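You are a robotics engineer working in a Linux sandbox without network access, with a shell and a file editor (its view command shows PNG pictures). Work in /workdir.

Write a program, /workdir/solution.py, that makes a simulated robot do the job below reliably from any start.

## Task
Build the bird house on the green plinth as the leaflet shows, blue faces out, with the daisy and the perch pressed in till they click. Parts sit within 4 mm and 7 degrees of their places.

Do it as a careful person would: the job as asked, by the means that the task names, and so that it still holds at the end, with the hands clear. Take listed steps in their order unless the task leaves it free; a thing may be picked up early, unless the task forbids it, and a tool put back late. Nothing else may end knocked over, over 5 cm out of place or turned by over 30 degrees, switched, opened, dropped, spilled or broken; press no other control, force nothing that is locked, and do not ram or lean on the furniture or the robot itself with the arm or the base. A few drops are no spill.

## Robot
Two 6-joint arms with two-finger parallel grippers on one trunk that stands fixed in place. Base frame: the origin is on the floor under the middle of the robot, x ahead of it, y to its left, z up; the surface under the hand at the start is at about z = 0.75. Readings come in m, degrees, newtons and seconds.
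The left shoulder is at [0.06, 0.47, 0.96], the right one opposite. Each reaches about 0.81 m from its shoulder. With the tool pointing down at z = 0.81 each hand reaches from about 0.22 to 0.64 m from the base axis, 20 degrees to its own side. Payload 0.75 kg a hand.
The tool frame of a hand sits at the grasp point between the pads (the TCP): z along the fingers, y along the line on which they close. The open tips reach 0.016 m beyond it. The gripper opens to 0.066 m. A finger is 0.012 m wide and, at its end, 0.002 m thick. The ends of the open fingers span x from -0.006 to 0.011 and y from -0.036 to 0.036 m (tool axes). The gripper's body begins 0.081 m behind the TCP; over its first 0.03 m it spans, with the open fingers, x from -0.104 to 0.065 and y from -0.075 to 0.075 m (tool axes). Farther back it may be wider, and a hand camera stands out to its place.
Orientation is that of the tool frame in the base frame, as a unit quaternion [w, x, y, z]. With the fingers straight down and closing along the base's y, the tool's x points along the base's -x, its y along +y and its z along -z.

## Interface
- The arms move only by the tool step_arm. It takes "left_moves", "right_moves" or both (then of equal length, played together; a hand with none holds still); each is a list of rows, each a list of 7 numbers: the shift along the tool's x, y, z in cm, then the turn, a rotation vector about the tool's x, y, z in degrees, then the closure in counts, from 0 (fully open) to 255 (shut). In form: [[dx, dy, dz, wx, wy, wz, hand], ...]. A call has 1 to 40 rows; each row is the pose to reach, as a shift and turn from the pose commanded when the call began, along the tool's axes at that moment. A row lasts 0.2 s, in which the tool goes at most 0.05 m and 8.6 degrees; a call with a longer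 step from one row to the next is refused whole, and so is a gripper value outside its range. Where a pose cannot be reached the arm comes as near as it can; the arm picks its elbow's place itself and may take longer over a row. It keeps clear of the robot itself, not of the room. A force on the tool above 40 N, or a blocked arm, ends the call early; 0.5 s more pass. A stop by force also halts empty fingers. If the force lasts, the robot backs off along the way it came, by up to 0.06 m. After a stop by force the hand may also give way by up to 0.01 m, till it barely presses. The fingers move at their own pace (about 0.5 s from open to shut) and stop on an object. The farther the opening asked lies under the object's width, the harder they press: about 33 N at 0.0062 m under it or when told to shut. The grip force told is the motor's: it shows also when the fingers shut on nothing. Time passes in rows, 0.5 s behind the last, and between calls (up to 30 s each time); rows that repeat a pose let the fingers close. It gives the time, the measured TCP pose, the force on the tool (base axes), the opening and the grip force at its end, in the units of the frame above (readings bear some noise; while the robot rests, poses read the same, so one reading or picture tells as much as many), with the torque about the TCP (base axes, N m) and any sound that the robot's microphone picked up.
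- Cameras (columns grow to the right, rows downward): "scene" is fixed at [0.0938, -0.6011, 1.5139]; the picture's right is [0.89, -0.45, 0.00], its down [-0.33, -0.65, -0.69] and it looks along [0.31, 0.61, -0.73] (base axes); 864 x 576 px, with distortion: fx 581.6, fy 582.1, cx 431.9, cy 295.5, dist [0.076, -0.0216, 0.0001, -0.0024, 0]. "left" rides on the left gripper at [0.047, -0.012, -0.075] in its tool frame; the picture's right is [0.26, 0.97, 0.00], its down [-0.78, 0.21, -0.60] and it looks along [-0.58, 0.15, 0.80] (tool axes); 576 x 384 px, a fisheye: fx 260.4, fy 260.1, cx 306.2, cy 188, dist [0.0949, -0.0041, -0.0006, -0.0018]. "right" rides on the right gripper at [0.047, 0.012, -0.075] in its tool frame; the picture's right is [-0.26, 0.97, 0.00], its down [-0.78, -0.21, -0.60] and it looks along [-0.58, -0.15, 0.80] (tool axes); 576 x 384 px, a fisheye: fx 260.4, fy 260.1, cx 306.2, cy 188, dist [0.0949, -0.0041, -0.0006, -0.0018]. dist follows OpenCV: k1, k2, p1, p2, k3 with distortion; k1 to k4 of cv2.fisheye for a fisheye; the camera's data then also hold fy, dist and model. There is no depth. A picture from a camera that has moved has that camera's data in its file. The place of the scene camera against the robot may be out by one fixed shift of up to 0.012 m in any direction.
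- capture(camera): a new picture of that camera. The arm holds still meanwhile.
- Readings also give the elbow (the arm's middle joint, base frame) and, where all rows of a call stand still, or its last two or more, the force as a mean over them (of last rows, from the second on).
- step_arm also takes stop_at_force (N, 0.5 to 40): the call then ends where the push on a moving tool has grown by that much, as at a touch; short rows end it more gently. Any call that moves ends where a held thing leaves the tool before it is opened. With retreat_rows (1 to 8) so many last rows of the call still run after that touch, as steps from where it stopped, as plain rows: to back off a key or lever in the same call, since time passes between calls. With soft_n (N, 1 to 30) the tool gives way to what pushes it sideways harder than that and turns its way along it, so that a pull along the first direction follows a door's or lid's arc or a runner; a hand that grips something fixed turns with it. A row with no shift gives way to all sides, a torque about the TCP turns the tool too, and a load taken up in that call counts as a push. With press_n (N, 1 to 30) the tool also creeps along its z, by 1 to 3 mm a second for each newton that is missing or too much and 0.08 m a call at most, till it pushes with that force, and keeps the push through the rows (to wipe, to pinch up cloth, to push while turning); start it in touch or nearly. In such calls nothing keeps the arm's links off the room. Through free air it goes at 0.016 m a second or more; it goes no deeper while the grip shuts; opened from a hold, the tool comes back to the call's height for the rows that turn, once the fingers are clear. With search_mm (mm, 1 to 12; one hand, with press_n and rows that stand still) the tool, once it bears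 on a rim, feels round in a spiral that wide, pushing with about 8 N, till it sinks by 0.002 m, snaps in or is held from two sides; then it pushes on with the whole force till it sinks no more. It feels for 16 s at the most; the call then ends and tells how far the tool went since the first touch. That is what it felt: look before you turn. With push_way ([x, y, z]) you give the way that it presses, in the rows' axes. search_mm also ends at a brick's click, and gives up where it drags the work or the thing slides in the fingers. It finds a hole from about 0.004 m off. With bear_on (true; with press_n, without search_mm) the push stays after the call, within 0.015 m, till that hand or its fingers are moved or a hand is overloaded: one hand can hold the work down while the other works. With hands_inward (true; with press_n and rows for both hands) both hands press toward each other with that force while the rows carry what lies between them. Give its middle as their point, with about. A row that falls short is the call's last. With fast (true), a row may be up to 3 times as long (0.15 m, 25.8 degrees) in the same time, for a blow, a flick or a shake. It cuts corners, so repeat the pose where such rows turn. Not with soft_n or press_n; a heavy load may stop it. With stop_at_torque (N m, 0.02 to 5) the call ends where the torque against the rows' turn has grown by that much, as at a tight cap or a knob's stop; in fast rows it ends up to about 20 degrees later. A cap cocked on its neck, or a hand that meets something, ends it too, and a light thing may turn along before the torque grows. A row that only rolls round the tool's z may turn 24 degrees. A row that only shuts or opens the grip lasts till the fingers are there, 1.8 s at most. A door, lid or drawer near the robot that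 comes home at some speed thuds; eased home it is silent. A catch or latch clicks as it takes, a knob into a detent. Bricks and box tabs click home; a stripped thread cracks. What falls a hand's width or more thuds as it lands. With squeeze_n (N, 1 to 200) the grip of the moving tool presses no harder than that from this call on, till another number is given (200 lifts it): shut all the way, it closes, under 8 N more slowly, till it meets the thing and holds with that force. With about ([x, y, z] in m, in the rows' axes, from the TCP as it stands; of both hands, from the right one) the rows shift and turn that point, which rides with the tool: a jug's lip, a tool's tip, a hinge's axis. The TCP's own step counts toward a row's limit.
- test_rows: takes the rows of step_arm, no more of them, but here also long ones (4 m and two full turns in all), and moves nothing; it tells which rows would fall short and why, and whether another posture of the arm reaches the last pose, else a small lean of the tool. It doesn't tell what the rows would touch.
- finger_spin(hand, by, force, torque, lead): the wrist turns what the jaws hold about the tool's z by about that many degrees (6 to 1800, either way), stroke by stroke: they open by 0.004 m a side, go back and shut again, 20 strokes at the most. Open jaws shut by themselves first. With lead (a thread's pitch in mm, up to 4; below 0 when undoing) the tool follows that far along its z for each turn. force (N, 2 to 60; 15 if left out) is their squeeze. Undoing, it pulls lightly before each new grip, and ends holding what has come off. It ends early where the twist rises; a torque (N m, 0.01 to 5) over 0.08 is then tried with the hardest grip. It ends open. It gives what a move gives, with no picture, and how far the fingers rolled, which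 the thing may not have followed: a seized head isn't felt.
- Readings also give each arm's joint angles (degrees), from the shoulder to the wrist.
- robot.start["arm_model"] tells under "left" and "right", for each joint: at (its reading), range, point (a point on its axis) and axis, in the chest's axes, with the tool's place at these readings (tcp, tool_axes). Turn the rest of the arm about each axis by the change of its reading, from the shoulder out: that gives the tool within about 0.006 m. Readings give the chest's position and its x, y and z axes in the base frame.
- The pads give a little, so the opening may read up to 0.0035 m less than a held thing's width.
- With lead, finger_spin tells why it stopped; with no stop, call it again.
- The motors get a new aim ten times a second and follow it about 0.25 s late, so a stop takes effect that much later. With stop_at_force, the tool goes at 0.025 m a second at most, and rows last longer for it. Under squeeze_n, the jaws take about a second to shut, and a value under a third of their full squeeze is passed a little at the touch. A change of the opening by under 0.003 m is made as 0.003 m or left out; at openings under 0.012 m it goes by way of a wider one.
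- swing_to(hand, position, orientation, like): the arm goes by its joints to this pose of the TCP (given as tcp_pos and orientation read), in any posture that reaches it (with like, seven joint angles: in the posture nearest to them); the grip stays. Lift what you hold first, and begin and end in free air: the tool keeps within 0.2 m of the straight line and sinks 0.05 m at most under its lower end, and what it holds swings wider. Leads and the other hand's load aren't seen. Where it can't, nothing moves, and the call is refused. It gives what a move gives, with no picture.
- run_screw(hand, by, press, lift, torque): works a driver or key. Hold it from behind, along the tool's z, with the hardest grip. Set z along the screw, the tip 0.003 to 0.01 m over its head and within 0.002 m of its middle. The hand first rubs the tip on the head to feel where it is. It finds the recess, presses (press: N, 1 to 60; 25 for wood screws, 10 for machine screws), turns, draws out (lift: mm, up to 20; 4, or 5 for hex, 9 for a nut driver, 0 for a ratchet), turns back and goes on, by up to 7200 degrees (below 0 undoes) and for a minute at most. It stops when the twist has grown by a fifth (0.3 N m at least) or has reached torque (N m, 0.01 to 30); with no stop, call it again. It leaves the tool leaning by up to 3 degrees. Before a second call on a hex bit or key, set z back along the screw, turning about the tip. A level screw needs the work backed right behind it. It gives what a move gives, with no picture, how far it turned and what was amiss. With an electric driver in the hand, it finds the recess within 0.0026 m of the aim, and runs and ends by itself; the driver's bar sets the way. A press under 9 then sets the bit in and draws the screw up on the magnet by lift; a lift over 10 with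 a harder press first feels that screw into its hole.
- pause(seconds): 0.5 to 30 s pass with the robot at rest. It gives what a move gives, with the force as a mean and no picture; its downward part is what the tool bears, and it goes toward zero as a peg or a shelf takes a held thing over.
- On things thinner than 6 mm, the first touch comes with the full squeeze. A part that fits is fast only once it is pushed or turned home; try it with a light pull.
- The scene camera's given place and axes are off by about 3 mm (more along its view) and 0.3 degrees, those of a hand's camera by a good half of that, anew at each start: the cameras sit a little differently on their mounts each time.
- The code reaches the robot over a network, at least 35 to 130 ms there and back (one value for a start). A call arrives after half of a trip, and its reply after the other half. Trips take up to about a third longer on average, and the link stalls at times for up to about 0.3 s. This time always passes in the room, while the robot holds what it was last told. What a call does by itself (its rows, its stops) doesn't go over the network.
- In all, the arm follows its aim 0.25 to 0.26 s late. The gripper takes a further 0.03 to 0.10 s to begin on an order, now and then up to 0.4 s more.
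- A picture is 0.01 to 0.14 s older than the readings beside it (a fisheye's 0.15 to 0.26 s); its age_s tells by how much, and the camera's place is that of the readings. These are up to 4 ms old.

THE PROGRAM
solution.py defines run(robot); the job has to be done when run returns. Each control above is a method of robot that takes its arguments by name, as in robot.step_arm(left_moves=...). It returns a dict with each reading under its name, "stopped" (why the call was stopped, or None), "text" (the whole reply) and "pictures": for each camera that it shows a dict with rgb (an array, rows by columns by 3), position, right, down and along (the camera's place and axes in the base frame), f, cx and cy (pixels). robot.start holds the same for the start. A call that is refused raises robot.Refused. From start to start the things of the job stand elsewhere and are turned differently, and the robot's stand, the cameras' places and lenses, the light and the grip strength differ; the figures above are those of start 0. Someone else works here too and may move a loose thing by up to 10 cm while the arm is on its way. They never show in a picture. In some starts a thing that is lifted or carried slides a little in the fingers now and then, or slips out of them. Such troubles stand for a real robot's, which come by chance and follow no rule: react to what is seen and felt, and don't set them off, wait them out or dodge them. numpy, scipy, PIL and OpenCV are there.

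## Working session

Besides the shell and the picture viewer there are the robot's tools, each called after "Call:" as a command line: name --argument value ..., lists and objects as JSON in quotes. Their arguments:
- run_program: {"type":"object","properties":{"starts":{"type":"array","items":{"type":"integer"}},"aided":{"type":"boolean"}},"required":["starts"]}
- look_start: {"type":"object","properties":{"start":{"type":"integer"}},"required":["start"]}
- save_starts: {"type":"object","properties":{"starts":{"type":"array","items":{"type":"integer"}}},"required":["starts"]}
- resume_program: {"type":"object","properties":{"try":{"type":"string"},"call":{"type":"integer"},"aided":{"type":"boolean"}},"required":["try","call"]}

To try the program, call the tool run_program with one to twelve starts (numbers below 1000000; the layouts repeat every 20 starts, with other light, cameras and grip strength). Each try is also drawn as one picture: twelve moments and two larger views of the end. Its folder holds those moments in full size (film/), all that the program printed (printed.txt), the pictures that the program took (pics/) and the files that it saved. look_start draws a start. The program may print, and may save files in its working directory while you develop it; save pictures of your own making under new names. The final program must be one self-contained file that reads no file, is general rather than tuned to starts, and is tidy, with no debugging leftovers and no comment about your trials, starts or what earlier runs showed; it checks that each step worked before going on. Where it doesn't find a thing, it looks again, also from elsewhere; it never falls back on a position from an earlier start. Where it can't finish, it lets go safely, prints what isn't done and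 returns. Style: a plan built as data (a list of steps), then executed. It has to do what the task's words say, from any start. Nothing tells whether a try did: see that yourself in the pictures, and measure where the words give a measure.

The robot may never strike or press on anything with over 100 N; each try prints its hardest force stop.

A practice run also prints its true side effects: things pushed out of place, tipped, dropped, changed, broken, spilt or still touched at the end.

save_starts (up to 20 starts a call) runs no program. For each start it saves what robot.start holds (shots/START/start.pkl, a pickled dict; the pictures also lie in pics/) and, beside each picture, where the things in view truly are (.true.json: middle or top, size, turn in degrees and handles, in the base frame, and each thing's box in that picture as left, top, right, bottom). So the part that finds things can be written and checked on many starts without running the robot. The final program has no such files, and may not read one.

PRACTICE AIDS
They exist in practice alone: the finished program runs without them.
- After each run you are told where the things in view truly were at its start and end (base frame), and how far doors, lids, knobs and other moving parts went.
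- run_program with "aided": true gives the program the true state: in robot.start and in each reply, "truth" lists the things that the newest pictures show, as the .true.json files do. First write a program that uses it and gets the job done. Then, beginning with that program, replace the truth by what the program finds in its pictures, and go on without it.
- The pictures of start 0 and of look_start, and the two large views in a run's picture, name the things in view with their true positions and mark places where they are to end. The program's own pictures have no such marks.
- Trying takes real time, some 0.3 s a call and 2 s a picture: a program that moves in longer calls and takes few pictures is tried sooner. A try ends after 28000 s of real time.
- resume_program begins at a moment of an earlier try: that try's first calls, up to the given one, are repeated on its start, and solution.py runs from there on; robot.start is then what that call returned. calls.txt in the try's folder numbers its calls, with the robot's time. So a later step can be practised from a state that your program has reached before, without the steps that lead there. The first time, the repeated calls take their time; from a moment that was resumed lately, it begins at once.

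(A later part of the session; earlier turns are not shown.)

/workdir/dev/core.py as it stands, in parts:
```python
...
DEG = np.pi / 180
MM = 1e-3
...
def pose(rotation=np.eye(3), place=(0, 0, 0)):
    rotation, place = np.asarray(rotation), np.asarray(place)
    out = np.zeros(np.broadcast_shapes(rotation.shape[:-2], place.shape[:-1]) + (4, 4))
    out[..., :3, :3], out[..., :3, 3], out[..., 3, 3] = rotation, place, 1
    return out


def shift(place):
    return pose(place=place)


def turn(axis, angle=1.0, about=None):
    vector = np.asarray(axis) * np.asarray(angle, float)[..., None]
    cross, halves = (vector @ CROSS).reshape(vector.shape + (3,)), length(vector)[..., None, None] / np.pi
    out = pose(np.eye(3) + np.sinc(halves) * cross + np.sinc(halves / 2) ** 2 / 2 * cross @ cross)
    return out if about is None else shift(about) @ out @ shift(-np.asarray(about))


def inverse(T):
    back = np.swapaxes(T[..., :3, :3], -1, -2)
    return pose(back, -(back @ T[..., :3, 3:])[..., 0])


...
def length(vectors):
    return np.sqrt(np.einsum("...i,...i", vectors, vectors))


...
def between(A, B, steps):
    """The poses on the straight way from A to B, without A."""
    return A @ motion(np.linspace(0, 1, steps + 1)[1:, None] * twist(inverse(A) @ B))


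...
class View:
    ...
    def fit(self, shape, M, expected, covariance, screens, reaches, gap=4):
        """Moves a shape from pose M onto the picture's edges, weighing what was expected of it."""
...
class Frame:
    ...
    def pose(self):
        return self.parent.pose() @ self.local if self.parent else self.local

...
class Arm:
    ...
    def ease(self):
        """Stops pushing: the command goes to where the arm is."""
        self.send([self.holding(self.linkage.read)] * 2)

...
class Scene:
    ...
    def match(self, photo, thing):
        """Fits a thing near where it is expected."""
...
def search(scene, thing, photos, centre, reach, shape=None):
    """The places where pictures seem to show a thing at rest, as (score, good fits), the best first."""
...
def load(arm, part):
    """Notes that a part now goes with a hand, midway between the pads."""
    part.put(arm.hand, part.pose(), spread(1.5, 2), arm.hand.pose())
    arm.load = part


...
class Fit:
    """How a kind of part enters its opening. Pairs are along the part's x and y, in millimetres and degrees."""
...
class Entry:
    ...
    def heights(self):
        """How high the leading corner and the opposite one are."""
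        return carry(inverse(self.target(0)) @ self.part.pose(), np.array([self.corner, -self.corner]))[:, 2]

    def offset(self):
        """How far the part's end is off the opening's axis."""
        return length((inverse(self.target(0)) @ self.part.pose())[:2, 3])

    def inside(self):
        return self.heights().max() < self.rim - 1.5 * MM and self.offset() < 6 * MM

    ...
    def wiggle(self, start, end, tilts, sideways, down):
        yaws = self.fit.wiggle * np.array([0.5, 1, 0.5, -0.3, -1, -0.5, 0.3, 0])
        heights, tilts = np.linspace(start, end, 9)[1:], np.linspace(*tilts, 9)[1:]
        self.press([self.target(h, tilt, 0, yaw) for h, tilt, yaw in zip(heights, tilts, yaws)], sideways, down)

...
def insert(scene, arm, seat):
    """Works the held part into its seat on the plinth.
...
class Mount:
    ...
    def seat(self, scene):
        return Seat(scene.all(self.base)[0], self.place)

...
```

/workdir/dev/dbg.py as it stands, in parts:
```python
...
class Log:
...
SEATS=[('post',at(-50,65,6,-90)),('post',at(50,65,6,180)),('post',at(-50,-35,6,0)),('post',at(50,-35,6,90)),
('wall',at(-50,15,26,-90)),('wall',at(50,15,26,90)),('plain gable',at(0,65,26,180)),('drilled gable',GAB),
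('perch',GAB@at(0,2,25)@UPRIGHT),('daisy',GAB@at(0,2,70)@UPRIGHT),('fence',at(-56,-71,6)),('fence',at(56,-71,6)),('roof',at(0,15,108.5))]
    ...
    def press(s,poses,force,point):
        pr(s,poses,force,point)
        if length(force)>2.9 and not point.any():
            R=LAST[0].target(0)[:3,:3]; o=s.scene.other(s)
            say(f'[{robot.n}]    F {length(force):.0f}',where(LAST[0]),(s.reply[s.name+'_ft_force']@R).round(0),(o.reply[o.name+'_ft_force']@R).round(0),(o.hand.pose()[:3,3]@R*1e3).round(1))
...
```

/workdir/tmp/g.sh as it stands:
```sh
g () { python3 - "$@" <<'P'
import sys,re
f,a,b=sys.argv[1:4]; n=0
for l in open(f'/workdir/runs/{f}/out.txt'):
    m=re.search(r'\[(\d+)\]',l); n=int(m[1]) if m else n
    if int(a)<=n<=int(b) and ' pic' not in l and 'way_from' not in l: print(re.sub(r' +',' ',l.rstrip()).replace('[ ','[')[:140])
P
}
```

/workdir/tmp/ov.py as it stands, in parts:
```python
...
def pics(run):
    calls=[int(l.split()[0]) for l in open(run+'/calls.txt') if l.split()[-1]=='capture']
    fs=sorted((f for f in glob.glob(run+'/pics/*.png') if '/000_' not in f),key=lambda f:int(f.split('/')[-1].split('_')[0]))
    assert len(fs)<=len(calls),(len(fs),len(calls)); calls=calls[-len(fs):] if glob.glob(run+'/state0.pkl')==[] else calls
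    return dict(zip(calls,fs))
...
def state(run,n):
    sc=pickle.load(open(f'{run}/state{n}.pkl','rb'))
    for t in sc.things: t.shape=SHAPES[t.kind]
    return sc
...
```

```bash
cd /workdir; cat tmp/ov.py tmp/mk.py; ls runs/046_start56 | head -50; sed -n 1,140p src/20*
```

```text
import sys,glob,json; sys.path.insert(0,'dev')
from dbg import *
from PIL import Image
def pics(run):
    calls=[int(l.split()[0]) for l in open(run+'/calls.txt') if l.split()[-1]=='capture']
    fs=sorted((f for f in glob.glob(run+'/pics/*.png') if '/000_' not in f),key=lambda f:int(f.split('/')[-1].split('_')[0]))
    assert len(fs)<=len(calls),(len(fs),len(calls)); calls=calls[-len(fs):] if glob.glob(run+'/state0.pkl')==[] else calls
    return dict(zip(calls,fs))
def pic(f):
    j=json.load(open(f[:-4]+'.json')); j['rgb']=np.array(Image.open(f).convert('RGB')); return j
def state(run,n):
    sc=pickle.load(open(f'{run}/state{n}.pkl','rb'))
    for t in sc.things: t.shape=SHAPES[t.kind]
    return sc
if __name__=='__main__':
    # ov.py RUN STATE [crop x0 y0 x1 y1]: overlays on the last picture of each camera before that state
    run=glob.glob('runs/'+sys.argv[1]+'*')[0]; n=int(sys.argv[2]); Pm=pics(run); sc=state(run,n); out=[]
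    for arm in sc.arms:
        k=max(k for k in Pm if k<=n and arm.name in Pm[k].split('/')[-1]); print(k,Pm[k])
        out.append(overlay(sc,View(pic(Pm[k]),arm.cast),arm,sc=1.5))
    cv2.imwrite('tmp/a.jpg',np.hstack(out))
#!/usr/bin/env python3
# montage: mk.py out cols scale files...
import sys, cv2, numpy as np, os
out,cols,sc=sys.argv[1],int(sys.argv[2]),float(sys.argv[3])
ims=[]
for f in sys.argv[4:]:
    crop=None
    if '@' in f: f,c=f.split('@'); crop=list(map(int,c.split(',')))
    im=cv2.imread(f)
    if crop: im=im[crop[1]:crop[3],crop[0]:crop[2]]
    im=cv2.resize(im,None,fx=sc,fy=sc,interpolation=cv2.INTER_CUBIC if sc>1 else cv2.INTER_AREA)
    cv2.putText(im,os.path.basename(f)[:-4],(3,14),0,0.5,(0,0,255),1)
    ims.append(im)
H=max(i.shape[0] for i in ims); W=max(i.shape[1] for i in ims)
ims=[cv2.copyMakeBorder(i,0,H-i.shape[0],0,W-i.shape[1],0) for i in ims]
while len(ims)%cols: ims.append(np.zeros_like(ims[0]))
cv2.imwrite(out,np.vstack([np.hstack(ims[j:j+cols]) for j in range(0,len(ims),cols)]))
calls.txt
film
film.png
follow.pkl
log.pkl
out.txt
pics
printed.txt
solution.py
state0.pkl
state1043.pkl
state1091.pkl
state1140.pkl
state123.pkl
state167.pkl
state217.pkl
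state259.pkl
state323.pkl
state372.pkl
state429.pkl
state465.pkl
state519.pkl
state583.pkl
state634.pkl
state645.pkl
state654.pkl
state664.pkl
state712.pkl
state761.pkl
state772.pkl
state816.pkl
state828.pkl
state865.pkl
state876.pkl
state885.pkl
state895.pkl
state90.pkl
state965.pkl
# ------------------------------------------------------------------------------------------ shapes

GREEN, BLUE, RED, YELLOW, WHITE, WOOD, BLACK = range(7)
SHARP, ROUNDED, STRIPE = range(3)
UPRIGHT = turn(X, 90 * DEG)


def rectangle(x, y, width, height):
    return np.array([[-1, -1], [1, -1], [1, 1], [-1, 1]]) * [width / 2, height / 2] + [x, y]


def arc(x, y, radius, degrees):
    angles = np.asarray(degrees) * DEG
    return np.c_[np.cos(angles), np.sin(angles)] * radius + [x, y]


def circle(x, y, radius, corners=20):
    return arc(x, y, radius, np.arange(corners) * 360 / corners)


def mirrored(half):
    """A whole outline from its right half, which is given from the bottom up."""
    return np.array(half + [(-x, y) for x, y in half[::-1] if x], float)


def level(outline, z):
    return np.c_[outline, np.full(len(outline), float(z))]


class Shape:
    """A rigid thing: edges and coloured spots to see it by, convex solids to keep clear of."""

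    def __init__(self, spacing=8):
        self.spacing, self.round = spacing, False
        self.edges, self.spots, self.solids, self.skin = [], [], [], []

    def edge(self, frame, a, b, normal_1, normal_2, kind=SHARP):
        R = frame[:3, :3]
        self.edges.append((*carry(frame, np.array([a, b])), R @ normal_1, R @ normal_2, kind))

    def spot(self, frame, points, normal, colour):
        self.spots += [(p, frame[:3, :3] @ normal, colour) for p in carry(frame, points)]

    def solid(self, corners):
        hull = ConvexHull(corners)
        self.solids.append(np.unique(hull.equations.round(5), axis=0) * [1, 1, 1, MM])
        for face in hull.points[hull.simplices]:
            n = int(length(face - np.roll(face, 1, 0)).max() / self.spacing * 2) + 1
            self.skin += [np.array([i, j, n - i - j]) @ face / n
                          for i in range(n + 1) for j in range(n + 1 - i)]
        self.skin = list(hull.points[hull.vertices]) + self.skin
        return self

    def block(self, outline, z0, z1, frame=SAME):
        return self.solid(carry(frame, np.r_[level(outline, z0), level(outline, z1)]))

    def prism(self, outline, z0, z1, colour, frame=SAME, top=None, pieces=None, sockets=(),
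              holes=(), stripes=(), kind=SHARP):
        """An outline drawn out from z0 to z1. Pieces are convex outlines that fill it."""
        outline = np.array(outline, float)
        sides = np.roll(outline, -1, 0) - outline
        normals = unit(level(sides[:, ::-1] * [1, -1], 0))
        for i, (a, side) in enumerate(zip(outline, sides)):
            self.edge(frame, [*a, z1], [*(a + side), z1], Z, normals[i])
            self.edge(frame, [*a, z0], [*(a + side), z0], -Z, normals[i])
            if np.cross(normals[i - 1], normals[i])[2] > 0:
                self.edge(frame, [*a, z0], [*a, z1], normals[i - 1], normals[i], kind)
            for u, z in product(self.stations(0, length(side)), self.stations(z0, z1)):
                self.spot(frame, level([a + unit(side) * u], z), normals[i], colour)
        for z, normal, paint, cuts in ((z1, Z, colour if top is None else top, [*sockets, *holes]),
                                       (z0, -Z, colour, holes)):
            for cut in cuts:
                for a, b in zip(cut, np.roll(cut, -1, 0)):
                    self.edge(frame, [*a, z], [*b, z], normal, normal)
            grid = product(*(self.stations(*span) for span in zip(outline.min(0), outline.max(0))))
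            inner = [p for p in grid if cv2.pointPolygonTest(np.float32(outline), p, True) > 1.5
                     and all(cv2.pointPolygonTest(np.float32(c), p, True) < -2 for c in cuts)]
            self.spot(frame, level(np.reshape(inner, (-1, 2)), z), normal, paint)
        for a, b in stripes:
            self.edge(frame, [*a, z1], [*b, z1], Z, Z, STRIPE)
        for piece in [outline] if pieces is None else pieces:
            self.block(piece, z0, z1, frame)
        return self

    def lathe(self, profile, colour, corners=16):
        """A profile of (radius, height) pairs, from the bottom up, turned about z."""
        profile, self.round = np.array(profile, float), True
        sides = np.diff(profile, axis=0)
        normals = unit(np.c_[sides[:, 1], 0 * sides[:, 1], -sides[:, 0]])
        points = np.insert(profile, 1, 0, axis=1)
        ahead, half = (turn(Z, k * np.pi / corners)[:3, :3] for k in (2, 1))
        for frame, k in product(turn(Z, np.arange(corners) * 2 * np.pi / corners), range(len(sides))):
            if sides[k, 1]:
                self.edge(frame, points[k], points[k + 1], half.T @ normals[k], half @ normals[k], ROUNDED)
                for u in self.stations(0, length(sides[k])):
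                    self.spot(frame, points[k] + unit(points[[k + 1]] - points[k]) * u, normals[k], colour)
            if k and normals[k - 1] @ (points[k + 1] - points[k]) < 0:
                self.edge(frame, points[k], ahead @ points[k], half @ normals[k - 1], half @ normals[k], ROUNDED)
        return self

    def stations(self, start, end):
        count = max(1, round((end - start) / self.spacing))
        return start + (np.arange(count) + 0.5) * (end - start) / count

    def done(self):
        """Turns the drawing into arrays in metres."""
        if self.edges:
            a, b, self.normal_1, self.normal_2, self.kind = map(np.array, zip(*self.edges))
            self.start, self.end = a * MM, b * MM
            spots, normals, colours = map(np.array, zip(*self.spots))
            bare = self.distance((spots + normals) * MM) > -0.5 * MM
            self.spots, self.spot_normals, self.colours = spots[bare] * MM, normals[bare], colours[bare]
            self.size = length(np.ptp(self.spots, axis=0)) / 2
        skin = np.array(self.skin)
        first = np.unique(np.round(skin / self.spacing), axis=0, return_index=True)[1]
        self.skin = skin[np.union1d(first, ConvexHull(skin).vertices)] * MM
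        self.middle = (self.skin.min(0) + self.skin.max(0)) / 2
        self.radius = length(self.skin - self.middle).max()
        return self

    def joined(self, members):
        """This shape together with others, which are (shape, pose) pairs."""
        whole, members = copy(self), [(self, SAME), *members]
        for name in ("start", "end", "spots", "skin"):
            setattr(whole, name, np.concatenate([carry(T, getattr(s, name)) for s, T in members]))
        for name in ("normal_1", "normal_2", "spot_normals"):
            setattr(whole, name, np.concatenate([getattr(s, name) @ T[:3, :3].T for s, T in members]))
        for name in ("kind", "colours"):
            setattr(whole, name, np.concatenate([getattr(s, name) for s, _ in members]))
        whole.solids = [planes @ inverse(T) for s, T in members for planes in s.solids]
        whole.radius = length(whole.skin - whole.middle).max()
        return whole

    def distance(self, points):
        """No more than the distance of points from the shape; below zero inside it."""
        return np.min([(points @ s[:, :3].T + s[:, 3]).max(-1) for s in self.solids], axis=0)

    def depth(self, origin, rays, grown=0.0):
        """At what multiple of each ray the shape is met first."""
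        nearest = np.full(len(rays), np.inf)
```

```bash
cd /workdir; cat > tmp/q.py <<'E'
import sys; sys.path.insert(0,'tmp')
from ov import *
run=glob.glob('runs/'+sys.argv[1]+'*')[0]; Pm=pics(run); out=[]
for n in map(int,sys.argv[2:]):
    ks=sorted(k for k in Pm if k<=n)[-2:]
    out.append(np.hstack([cv2.imread(Pm[k]) for k in ks])); print(ks,[Pm[k].split('/')[-1] for k in ks])
cv2.imwrite('tmp/a.jpg',np.vstack(out),[1,90])
E
python3 tmp/q.py 046_start56 577 583 634
```

```text
[576, 577] ['628_left.png', '629_right.png']
[582, 583] ['634_left.png', '635_right.png']
[633, 634] ['686_left.png', '687_right.png']
```

View /workdir/tmp/a.jpg

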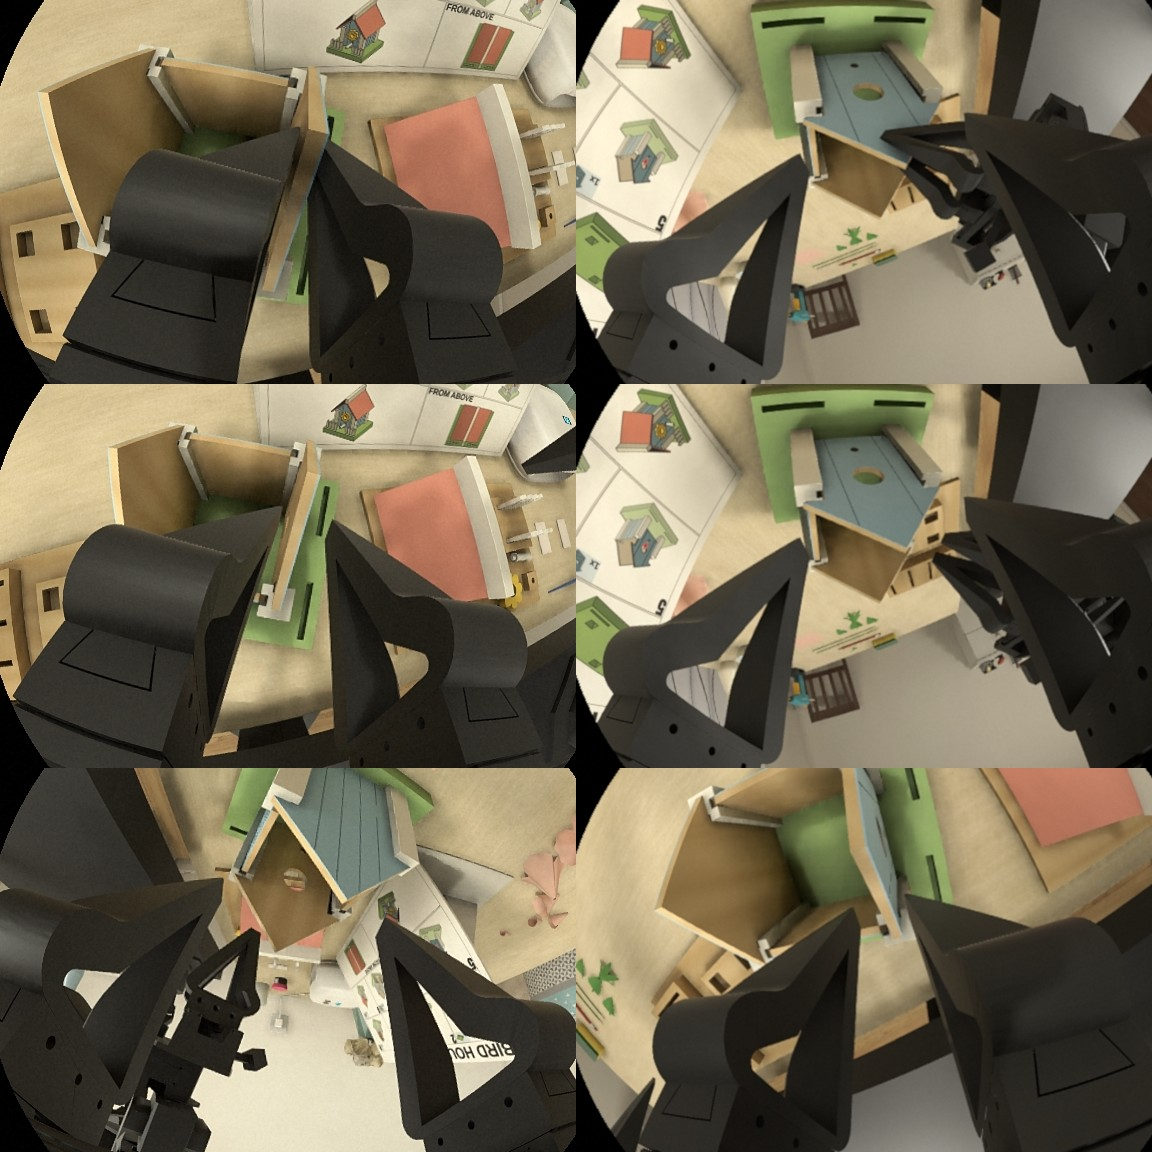

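```bash
cd /workdir; cat > tmp/st.py <<'E'
import sys; sys.path.insert(0,'tmp')
from ov import *
run=glob.glob('runs/'+sys.argv[1]+'*')[0]; L=load(run); off=int(min(int(l.split()[0]) for l in open(run+'/calls.txt') if l[0].isdigit()))
for n in map(int,sys.argv[2:]):
    sc=state(run,n); pl=sc.all('plinth')[0]; print('--',n)
    for k,T in SEATS:
        c=[t for t in sc.all(k) if t.known and length((pl.pose()@T)[:3,3]-t.pose()[:3,3])<.03]
        for t in c:
            M=inverse(pl.pose())@t.pose(); print(f'{k:14s}',(T[:3,3]*1e3).round(),'foot',((M-T)[:3,3]*1e3).round(1),'lean',(M[:2,2]/DEG).round(1))
E
python3 tmp/st.py 046_start56 429 519 583 634; python3 - <<'E'
import sys; sys.path.insert(0,'/workdir/tmp'); sys.path.insert(0,'/workdir/dev')
import os; os.chdir('/workdir')
from ov import *
L=load('runs/046_start56')
for n in (583,634):
    for t in L[n][2]['truth']+L[n-1][2]['truth']:
        if any(w in t['name'] for w in('post','gable','wall','plinth')): print(n,{k:v for k,v in t.items() if k in('name','centre','yaw','tilt')})
print(L[583][2]['truth'][0])
E
```

```text
-- 429
post           [-50.  65.   6.] foot [0.1 0.1 0. ] lean [-0.1 -0.1]
post           [50. 65.  6.] foot [ 0.3  0.1 -0.1] lean [-0. -0.]
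post           [-50. -35.   6.] foot [-0.2  0.3  0.1] lean [ 0.  -0.1]
post           [ 50. -35.   6.] foot [0.2 0.1 0. ] lean [ 0.1 -0. ]
wall           [-50.  15.  26.] foot [-0.1  1.4 -0.1] lean [-0.1  0.5]
wall           [50. 15. 26.] foot [ 0.5 -0.7  3.4] lean [0.3 0.3]
-- 519
post           [-50.  65.   6.] foot [-0.3  0.2 -0.1] lean [-0.1  0.1]
post           [50. 65.  6.] foot [ 0.2 -0.2 -0.2] lean [-0.1  0.1]
post           [-50. -35.   6.] foot [-0.2  0.2  0.1] lean [-0.  -0.1]
post           [ 50. -35.   6.] foot [ 0.1  0.4 -0.1] lean [-0.1 -0.2]
wall           [-50.  15.  26.] foot [-0.   1.7 -0.1] lean [-0.  -0.9]
wall           [50. 15. 26.] foot [-0.1 -0.1 -0.3] lean [0.2 0.5]
plain gable    [ 0. 65. 26.] foot [-0.   0.5  0.7] lean [ 0.2 -0. ]
-- 583
post           [-50.  65.   6.] foot [-0.3  0.2 -0. ] lean [-0.   0.1]
post           [50. 65.  6.] foot [-0.3 -0.1  0.7] lean [ 1.5 -0. ]
post           [-50. -35.   6.] foot [-0.3  0.2 -1.8] lean [-0.7 -0.5]
post           [ 50. -35.   6.] foot [-0.2  0.1  0.9] lean [2.9 0. ]
wall           [-50.  15.  26.] foot [0.  1.5 0.4] lean [-0.  -0.1]
wall           [50. 15. 26.] foot [ 0.2 -0.3  0.8] lean [2.3 0.1]
plain gable    [ 0. 65. 26.] foot [-0.   0.4  1.2] lean [ 0.1 -0.1]
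drilled gable  [  0. -35.  26.] foot [ 2.   0.9 11.5] lean [-0.7 -0.3]
-- 634
post           [-50.  65.   6.] foot [-0.1  0.6  0.4] lean [-1.9 -0.2]
post           [50. 65.  6.] foot [-0.3 -0.1  0.1] lean [1.8 0.2]
post           [-50. -35.   6.] foot [ 0.2  0.1 -4.1] lean [-2.8  0.4]
post           [ 50. -35.   6.] foot [-0.2  0.   1.1] lean [2.9 0.4]
wall           [-50.  15.  26.] foot [-0.2  1.5  1.3] lean [1.  0.1]
wall           [50. 15. 26.] foot [ 0.5 -0.  -0.2] lean [2.7 0.5]
plain gable    [ 0. 65. 26.] foot [-0.   0.8  0.7] lean [ 0.1 -0.1]
drilled gable  [  0. -35.  26.] foot [0.4 0.9 4.5] lean [-1.5  0.1]
583 {'name': 'bird house plinth', 'centre': [0.391, -0.035, 0.763], 'yaw': -22.0, 'tilt': 0}
583 {'name': 'grooved post', 'centre': [0.33, -0.048, 0.814], 'yaw': -22.0, 'tilt': 3}
583 {'name': 'grooved post', 'centre': [0.427, -0.087, 0.814], 'yaw': 68.0, 'tilt': 3}
583 {'name': 'grooved post', 'centre': [0.463, 0.006, 0.814], 'yaw': 158.0, 'tilt': 2}
583 {'name': 'grooved post', 'centre': [0.368, 0.044, 0.814], 'yaw': -112.0, 'tilt': 1}
583 {'name': 'side wall', 'centre': [0.348, -0.001, 0.824], 'yaw': -113.0, 'tilt': 92}
583 {'name': 'side wall', 'centre': [0.446, -0.039, 0.824], 'yaw': 69.0, 'tilt': 92}
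583 {'name': 'drilled gable', 'centre': [0.379, -0.068, 0.865], 'yaw': -22.0, 'tilt': 91}
583 {'name': 'plain gable', 'centre': [0.415, 0.026, 0.854], 'yaw': 158.0, 'tilt': 90}
583 {'name': 'bird house plinth', 'centre': [0.391, -0.035, 0.763], 'yaw': -22.0, 'tilt': 0}
583 {'name': 'grooved post', 'centre': [0.33, -0.048, 0.814], 'yaw': -22.0, 'tilt': 3}
583 {'name': 'grooved post', 'centre': [0.427, -0.087, 0.814], 'yaw': 68.0, 'tilt': 3}
583 {'name': 'grooved post', 'centre': [0.463, 0.006, 0.814], 'yaw': 158.0, 'tilt': 2}
583 {'name': 'grooved post', 'centre': [0.368, 0.044, 0.814], 'yaw': -112.0, 'tilt': 1}
583 {'name': 'side wall', 'centre': [0.348, -0.001, 0.824], 'yaw': -113.0, 'tilt': 92}
583 {'name': 'side wall', 'centre': [0.446, -0.039, 0.824], 'yaw': 69.0, 'tilt': 92}
583 {'name': 'drilled gable', 'centre': [0.379, -0.068, 0.865], 'yaw': -22.0, 'tilt': 91}
583 {'name': 'plain gable', 'centre': [0.415, 0.026, 0.854], 'yaw': 158.0, 'tilt': 90}
634 {'name': 'bird house plinth', 'centre': [0.391, -0.035, 0.763], 'yaw': -22.0, 'tilt': 0}
634 {'name': 'grooved post', 'centre': [0.329, -0.048, 0.814], 'yaw': -21.0, 'tilt': 4}
634 {'name': 'grooved post', 'centre': [0.428, -0.087, 0.814], 'yaw': 69.0, 'tilt': 3}
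634 {'name': 'grooved post', 'centre': [0.463, 0.006, 0.814], 'yaw': 158.0, 'tilt': 2}
634 {'name': 'grooved post', 'centre': [0.367, 0.044, 0.814], 'yaw': -112.0, 'tilt': 2}
634 {'name': 'side wall', 'centre': [0.348, -0.001, 0.824], 'yaw': -113.0, 'tilt': 93}
634 {'name': 'side wall', 'centre': [0.446, -0.04, 0.824], 'yaw': 70.0, 'tilt': 93}
634 {'name': 'drilled gable', 'centre': [0.377, -0.066, 0.858], 'yaw': -22.0, 'tilt': 90}
634 {'name': 'plain gable', 'centre': [0.416, 0.026, 0.854], 'yaw': 159.0, 'tilt': 90}
634 {'name': 'bird house plinth', 'centre': [0.391, -0.035, 0.763], 'yaw': -22.0, 'tilt': 0}
634 {'name': 'grooved post', 'centre': [0.329, -0.048, 0.814], 'yaw': -21.0, 'tilt': 4}
634 {'name': 'grooved post', 'centre': [0.428, -0.087, 0.814], 'yaw': 69.0, 'tilt': 3}
634 {'name': 'grooved post', 'centre': [0.463, 0.006, 0.814], 'yaw': 158.0, 'tilt': 2}
634 {'name': 'grooved post', 'centre': [0.367, 0.044, 0.814], 'yaw': -112.0, 'tilt': 2}
634 {'name': 'side wall', 'centre': [0.348, -0.001, 0.824], 'yaw': -113.0, 'tilt': 93}
634 {'name': 'side wall', 'centre': [0.446, -0.04, 0.824], 'yaw': 70.0, 'tilt': 93}
634 {'name': 'drilled gable', 'centre': [0.377, -0.066, 0.858], 'yaw': -22.0, 'tilt': 90}
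634 {'name': 'plain gable', 'centre': [0.416, 0.026, 0.854], 'yaw': 159.0, 'tilt': 90}
{'name': 'bird house plinth', 'centre': [0.391, -0.035, 0.763], 'size': [0.19, 0.17, 0.026], 'yaw': -22.0, 'tilt': 0, 'foot_top_z': [0.75, 0.776]}
```

```bash
cd /workdir; cat > tmp/ps.py <<'E'
import sys,glob,re
for d in sorted(sum((glob.glob(f'runs/{r}*') for r in sys.argv[2:]),[])):
    kind=None; row=''
    for l in open(d+'/out.txt'):
        m=re.match(r'=== .* step \d+ (?:fit a )?(\w+)',l)
        if m: kind=m[1]; continue
        if not kind or not re.match(sys.argv[1],kind): continue
        m=re.search(r'(hover|enter|push_home|seen) +(.*)',l)
        if m:
            v=[float(x) for x in re.findall(r'-?\d+\.?\d*',m[2])]
            if m[1]=='hover':
                if row: print(row)
                s=v[:2]; row=f'{d[5:8]}{d[14:]} {kind[:2]} h {v[2]*s[0]:.1f} {v[3]*s[1]:.1f}'; last='h'
            elif m[1]=='enter': row+=f' e {v[0]*s[0]:.1f} {v[1]*s[1]:.1f} {v[2]:.0f}'; last='e'
            elif m[1]=='seen' and row and last=='e': row+=f' s {v[0]*s[0]:.1f} {v[1]*s[1]:.1f}'; last='s'
            elif m[1]=='push_home' and row: row+=f' P{95+v[2]:.0f}'
        if ' final ' in l and row: print(row,l.split()[1]); row=''
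E
python3 tmp/ps.py 'plain|drilled' 041 042 046 | head -50; python3 tmp/ps.py 'wall' 041 042 046 | head -50
```

```text
0415 pl h -1.2 -2.4 e 2.3 1.1 -15 s 2.8 0.9 P0 0.9mm
0415 dr h -0.1 -2.8 e 6.5 4.6 1 s 6.0 4.7
0415 dr h -0.6 -2.4 e 1.5 2.1 -16 s 0.3 1.6 P1
0415 dr h -1.5 -0.7 e 3.5 5.4 -14 s 4.9 3.0 P2 4.6mm
0415 dr h -0.0 -1.7 e 4.4 4.6 -3 s 4.4 3.8 P3 1.1mm
0417 pl h -1.0 -2.1 e 2.1 1.3 -15 s 1.9 1.2 P1 0.9mm
0417 dr h -1.1 -2.8 e 3.1 5.0 -14 s 3.3 3.6 P1 1.3mm
0419 pl h -1.2 -1.7 e 2.1 3.4 -18 s 2.6 3.2 P1 1.1mm
0419 dr h -1.6 -1.9 e 2.4 5.0 -21 s 2.9 2.9 P0 1.3mm
04226 pl h -1.1 -2.0 e 1.0 2.5 -25 s 1.1 2.4 P1 1.2mm
04226 dr h -0.4 -2.3 e 4.7 4.2 -21 s 3.9 3.5 P1 1.6mm
04228 pl h -1.9 -2.1 e 1.1 1.7 -18 s 0.9 1.9 P0 0.8mm
04228 dr h -1.5 -1.5 e 3.5 5.9 -11 s 3.9 3.9 P1 1.0mm
04230 pl h -1.0 -2.3 e 2.7 3.5 -22 s 2.5 3.0 P0 0.7mm
04230 dr h -1.5 -2.5 e 2.2 5.8 -12 s 2.1 4.0 P1 1.4mm
04231 pl h -1.1 -2.3 e 1.6 2.4 -21 s 1.4 2.5 P1 0.8mm
04231 dr h -1.3 -1.7 e 4.5 4.8 -14 s 4.2 3.6 P2 0.4mm
04232 pl h -1.0 -1.6 e 1.0 1.5 -18 s 1.5 1.5 P0 0.7mm
04232 dr h -0.9 -2.2 e 2.4 5.7 -14 s 2.1 4.0 P8 P7
04232 dr h -3.0 -4.9 e 4.7 5.4 1 s 26.4 0.4
04232 dr h -1.1 -1.4 e 2.2 2.5 -22 s 2.2 2.4 P1 1.7mm
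04233 pl h -1.2 -1.8 e 0.8 2.8 -17 s 1.0 2.8 P1 1.3mm
04233 dr h -1.3 -2.3 e 1.9 4.3 -14 s 1.6 5.2 P2 4.4mm
04233 dr h -1.0 -1.3 e 3.3 5.5 -12 s 3.2 4.1 P8 P0 1.4mm
04653 pl h -1.2 -2.7 e 1.4 1.1 -21 s 1.0 0.7 P1 0.3mm
04653 dr h -1.4 -2.2 e 3.6 4.7 -19 s 3.3 3.4 P2 1.1mm
04654 pl h -1.6 -2.2 e 0.8 2.6 -20 s 2.1 2.9 P1 1.0mm
04654 dr h -0.4 -2.1 e 2.8 5.3 -12 s 2.4 3.7 P1 0.9mm
04655 pl h -0.1 -2.1 e 0.8 5.4 -23 s 0.2 6.3
04655 pl h -1.2 -2.7 e 1.2 6.8 -18 s 1.3 6.4
04655 pl h -0.5 -2.3 e 3.4 5.5 -18 s 3.3 3.9 P7
04655 pl h -1.0 -1.9 e 1.0 4.8 -20 s 8.0 -5.8
04655 pl h -1.1 -3.1 e 0.3 5.4 -22 s -1.7 4.3 P6
04655 pl h -1.7 -1.8 e 3.1 6.1 -17 s 0.1 8.3
04655 pl h -1.8 -0.2 e 0.4 7.1 -24 s 1.7 6.9
04655 pl h -0.9 -2.6 e 1.3 1.5 -12 s 1.9 0.5 P6
04655 pl h -2.3 -0.8 e 1.3 4.1 -28 s -0.0 3.6 P6 P5
04655 pl h -0.7 -1.3 e 1.9 6.3 -19 s 1.9 5.3
04655 pl h -0.1 -2.0 e 1.7 6.8 -19 s 0.7 6.2 P7
04655 pl h -0.8 -1.6 e -2.8 1.2 3 s 11.1 -0.3
04655 pl h -0.8 -2.4 e 0.3 4.5 -13 s 1.7 2.7 P6 7.3mm
04656 pl h -1.3 -1.9 e 1.5 3.0 -21 s 1.5 3.1 P1 0.8mm
04656 dr h -0.7 -2.7 e 3.7 6.0 -16 s 4.2 3.8 P14 P11 11.6mm
04658 pl h -0.9 -2.9 e 1.3 2.4 -28 s 1.9 2.3 P1 1.1mm
04658 dr h -0.6 -1.8 e 4.1 4.9 -20 s 3.9 3.1 P2 1.5mm
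04659 pl h -2.0 -2.2 e 1.8 2.8 -21 s 1.7 2.2 P1 0.7mm
04659 dr h -0.4 -1.7 e 3.7 5.5 -11 s 3.5 4.1 P1 1.4mm
0415 wa h 0.0 -2.0 e 1.1 1.5 -13 s 1.7 1.1 P-0 0.9mm
0415 wa h -0.1 -2.2 e -1.7 3.0 -13 s -0.2 2.1 P-0 0.5mm
0417 wa h -0.6 -2.4 e 0.6 1.4 -17 s 0.6 1.1 P2 0.9mm
0417 wa h 0.4 -2.3 e -2.5 0.4 -11 s -2.9 -0.1 P0 1.0mm
0419 wa h 1.0 -2.5 e 0.3 3.0 -16 s 0.8 2.7 P-0 1.0mm
0419 wa h 0.3 -2.8 e -2.1 2.4 -18 s -2.0 2.3 P1 1.1mm
04226 wa h 0.7 -2.9 e 1.4 1.8 -24 s 1.7 2.3 P1 1.2mm
04226 wa h -0.2 -2.4 e -0.8 0.7 -23 s -0.4 1.2 P-1 0.9mm
04228 wa h -0.4 -2.2 e 1.2 3.7 -14 s 0.8 3.5 P-0 P0 1.4mm
04228 wa h -0.0 -2.6 e -1.2 3.4 -18 s -1.3 3.5 P-0 2.0mm
04230 wa h -0.3 -2.5 e 1.2 2.8 -18 s 2.1 2.2 P0 0.7mm
04230 wa h -0.2 -2.6 e -1.0 1.8 -19 s -1.5 1.8 P1 1.1mm
04231 wa h -0.6 -2.3 e 2.1 2.5 -19 s 1.4 2.3 P0 0.7mm
04231 wa h 0.4 -2.8 e -2.1 3.1 -19 s -2.2 1.9 P1 1.2mm
04232 wa h 0.2 -2.2 e 1.7 2.8 -15 s 1.8 3.0 P0 1.2mm
04232 wa h -0.2 -2.7 e -1.5 1.9 -18 s -2.1 1.6 P0 0.6mm
04233 wa h 0.7 -2.1 e -0.5 1.7 -19 s 0.2 1.4 P0 0.9mm
04233 wa h -0.5 -2.0 e 0.0 2.5 -12 s -1.6 2.0 P0 0.2mm
04653 wa h -0.9 -2.6 e 0.7 0.6 -20 s 1.7 0.6 P-0 0.9mm
04653 wa h -0.5 -1.8 e -1.8 1.7 -14 s -1.5 1.9 P-0 0.7mm
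04654 wa h 0.6 -1.8 e 2.1 4.0 -13 s 2.4 3.7 P0 0.8mm
04654 wa h 0.0 -2.2 e -0.4 3.1 -24 s 2.3 3.0 P4 P4 0.5mm
04655 wa h -0.2 -2.5 e -0.1 0.9 -23 s -1.0 0.6 P1 0.8mm
04655 wa h -0.6 -1.9 e 0.2 4.1 -23 s 0.5 3.6 P0 0.5mm
04656 wa h -1.1 -2.4 e 1.5 2.8 -19 s 1.5 2.6 P1 0.6mm
04656 wa h 0.5 -3.0 e -1.9 1.8 -17 s -1.7 2.1 P6 P7 3.5mm
04658 wa h -0.3 -3.0 e 1.3 4.2 -25 s 1.9 3.3 P0 0.8mm
04658 wa h -0.1 -1.9 e 0.0 3.7 -20 s 0.5 3.3 P0 1.3mm
04659 wa h 0.2 -1.5 e -0.4 3.8 -16 s -0.1 3.7 P0 1.4mm
04659 wa h -0.8 -2.3 e -1.4 2.3 -16 s -1.3 1.9 P1 2.8mm
```

```bash
cd /workdir
cp -r src tmp/src_0955; cat src/10*; python3 - <<'E'
import sys; sys.path.insert(0,'tmp'); from ed import sub
sub('80','''    wiggle: float
    sideways: float = 1.0
''','''    wiggle: float
    sideways: float = 1.0
    grooved: bool = False
''')
sub('80','''    "wall": Fit(95, (43, 3), (0, 12), (0, 2.2), 1.0, 1),
    "plain gable": Fit(95, (43, 3), (3, 12), (1, 2.2), 1.0, 1),
    "drilled gable": Fit(95, (43, 3), (3, 12), (1, 2.2), 1.0, 1),
''','''    "wall": Fit(95, (43, 3), (0, 12), (0, 2.2), 1.0, 1, grooved=True),
    "plain gable": Fit(95, (43, 3), (3, 12), (1, 2.2), 1.0, 1, grooved=True),
    "drilled gable": Fit(95, (43, 3), (3, 12), (1, 2.2), 1.0, 1, grooved=True),
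''')
sub('80','''        self.corner, self.inset = (self.sides * [*pair, 0] * MM for pair in (fit.corner, fit.inset))
        self.axis = np.cross(Z, self.sides * [*fit.tilt, 0]) * DEG

    def target(self, height, tilt=0.0, inset=0.0, yaw=0.0):
        return (self.seat.pose() @ shift(height * Z - inset * self.inset)
                @ turn(self.axis, tilt, self.corner) @ turn(Z, yaw * DEG, self.corner))
''','''        self.corner, self.inset = (self.sides * [*pair, 0] * MM for pair in (fit.corner, fit.inset))
        self.tilt = self.sides * [*fit.tilt, 0] * DEG
        # Posts give way to a push along a panel, and its far edge would then miss its groove.
        self.firm = Y if fit.grooved else X + Y

    def target(self, height, tilt=0.0, inset=0.0, yaw=0.0):
        return (self.seat.pose() @ shift(height * Z - inset * self.inset)
                @ turn(np.cross(Z, tilt * self.tilt), 1, self.corner) @ turn(Z, yaw * DEG, self.corner))
''')
sub('80','''        return self.heights().max() < self.rim - 1.5 * MM and self.offset() < 6 * MM
''','''        return self.heights().max() < self.rim - 1.5 * MM and self.offset() < (8 if self.fit.grooved else 6) * MM
''')
sub('80','''    def press(self, poses, sideways, down):
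        force = self.sides * np.sign([*self.fit.tilt, 0]) * sideways - down * Z
        self.arm.press(poses, self.target(0)[:3, :3] @ force, self.corner)
''','''    def press(self, poses, sideways, down):
        force = self.firm * np.sign(self.tilt) * sideways - down * Z
        self.arm.press(poses, self.target(0)[:3, :3] @ force, self.firm * self.corner * (not self.inside()))
''')
sub('80','''        self.press([self.target(h, tilt, 0, yaw) for''','''        self.press([self.target(h, tilt * self.firm, 0, yaw) for''')
sub('80','''                break
        for tilts in ((1, 1)''','''                break
        if self.fit.grooved:
            self.press(between(self.part.pose(), self.target(floor, Y, Y - X), 4), 0, 1)
        for tilts in ((1, 1)''')
sub('80','''    def push_home(self):
        stalls = 0
        while self.heights()[0] > 0.8 * MM and stalls < 3:
            height = self.heights()[0]
            step = min(height, np.clip(0.7 * (self.rim - height), 0.003, 0.012))
            if stalls:
                self.wiggle(height, height - min(step, 0.003), (0, 0), 0, 1 + 3 * stalls)
            else:
                self.press([self.target(h) for h in np.linspace(height, height - step, 4)[1:]], 0, 2)
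            stalls = stalls + 1 if height - self.heights()[0] < 0.3 * min(step, 0.004) else 0
        self.arm.ease()
''','''    def rock(self):
        """Leans a panel to and fro with its posts, so that an edge that rides on a groove's lip drops in."""
        height = self.heights().mean()
        leans = np.array([1, 2, 3, 3, 2, 0.5, -1, -2, -3, -3, -2, -1, 0]) * DEG
        self.press([self.target(height) @ turn(X, lean, -(height + 0.012) * Z) for lean in leans], 0, 0)

    def push_down(self, end):
        stalls = 0
        while self.heights()[0] > end + 0.8 * MM and stalls < 3:
            height = self.heights()[0]
            step = min(height - end, np.clip(0.7 * (self.rim - height), 0.003, 0.012))
            if stalls:
                self.wiggle(height, height - min(step, 0.003), (0, 0), 0, 1 + 3 * stalls)
            else:
                self.press([self.target(h) for h in np.linspace(height, height - step, 4)[1:]], 0, 2)
            stalls = stalls + 1 if height - self.heights()[0] < 0.3 * min(step, 0.004) else 0

    def push_home(self):
        if self.fit.grooved:
            self.push_down(0.038)
            self.rock()
        self.push_down(0)
        self.arm.ease()
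''')
E
grep -n "\.axis" src/* dev/dbg.py | head
```

```text
# ---------------------------------------------------------------------------------------- geometry
# Poses are 4 x 4 matrices, twists are (shift, rotation vector). Both may come in stacks.

CROSS = np.cross(np.eye(3)[None], np.eye(3)[:, None]).reshape(3, 9)


def pose(rotation=np.eye(3), place=(0, 0, 0)):
    rotation, place = np.asarray(rotation), np.asarray(place)
    out = np.zeros(np.broadcast_shapes(rotation.shape[:-2], place.shape[:-1]) + (4, 4))
    out[..., :3, :3], out[..., :3, 3], out[..., 3, 3] = rotation, place, 1
    return out


def shift(place):
    return pose(place=place)


def turn(axis, angle=1.0, about=None):
    vector = np.asarray(axis) * np.asarray(angle, float)[..., None]
    cross, halves = (vector @ CROSS).reshape(vector.shape + (3,)), length(vector)[..., None, None] / np.pi
    out = pose(np.eye(3) + np.sinc(halves) * cross + np.sinc(halves / 2) ** 2 / 2 * cross @ cross)
    return out if about is None else shift(about) @ out @ shift(-np.asarray(about))


def inverse(T):
    back = np.swapaxes(T[..., :3, :3], -1, -2)
    return pose(back, -(back @ T[..., :3, 3:])[..., 0])


def carry(T, points):
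    return points @ np.swapaxes(T[..., :3, :3], -1, -2) + T[..., None, :3, 3]


def motion(twists):
    return shift(twists[..., :3]) @ turn(twists[..., 3:])


def twist(T):
    vector = Rotation.from_matrix(T[..., :3, :3].reshape(-1, 3, 3)).as_rotvec()
    return np.concatenate([T[..., :3, 3], vector.reshape(T.shape[:-2] + (3,))], -1)


def adjoint(T):
    out, R = np.zeros((6, 6)), T[:3, :3]
    out[:3, :3], out[:3, 3:], out[3:, 3:] = R, (T[:3, 3] @ CROSS).reshape(3, 3) @ R, R
    return out


def length(vectors):
    return np.sqrt(np.einsum("...i,...i", vectors, vectors))


def unit(vectors):
    return vectors / (length(vectors)[..., None] + 1e-12)


def apart(A, B, point=(0, 0, 0)):
    """How far a point of a body moves from pose A to pose B, and by what angle the body turns."""
    step = twist(shift(-np.asarray(point)) @ inverse(A) @ B @ shift(point))
    return length(step[..., :3]), length(step[..., 3:])


def between(A, B, steps):
    """The poses on the straight way from A to B, without A."""
    return A @ motion(np.linspace(0, 1, steps + 1)[1:, None] * twist(inverse(A) @ B))


def heading(T):
    return np.arctan2(T[1, 0], T[0, 0])


def wrapped(angle):
    return (angle + np.pi) % (2 * np.pi) - np.pi
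```

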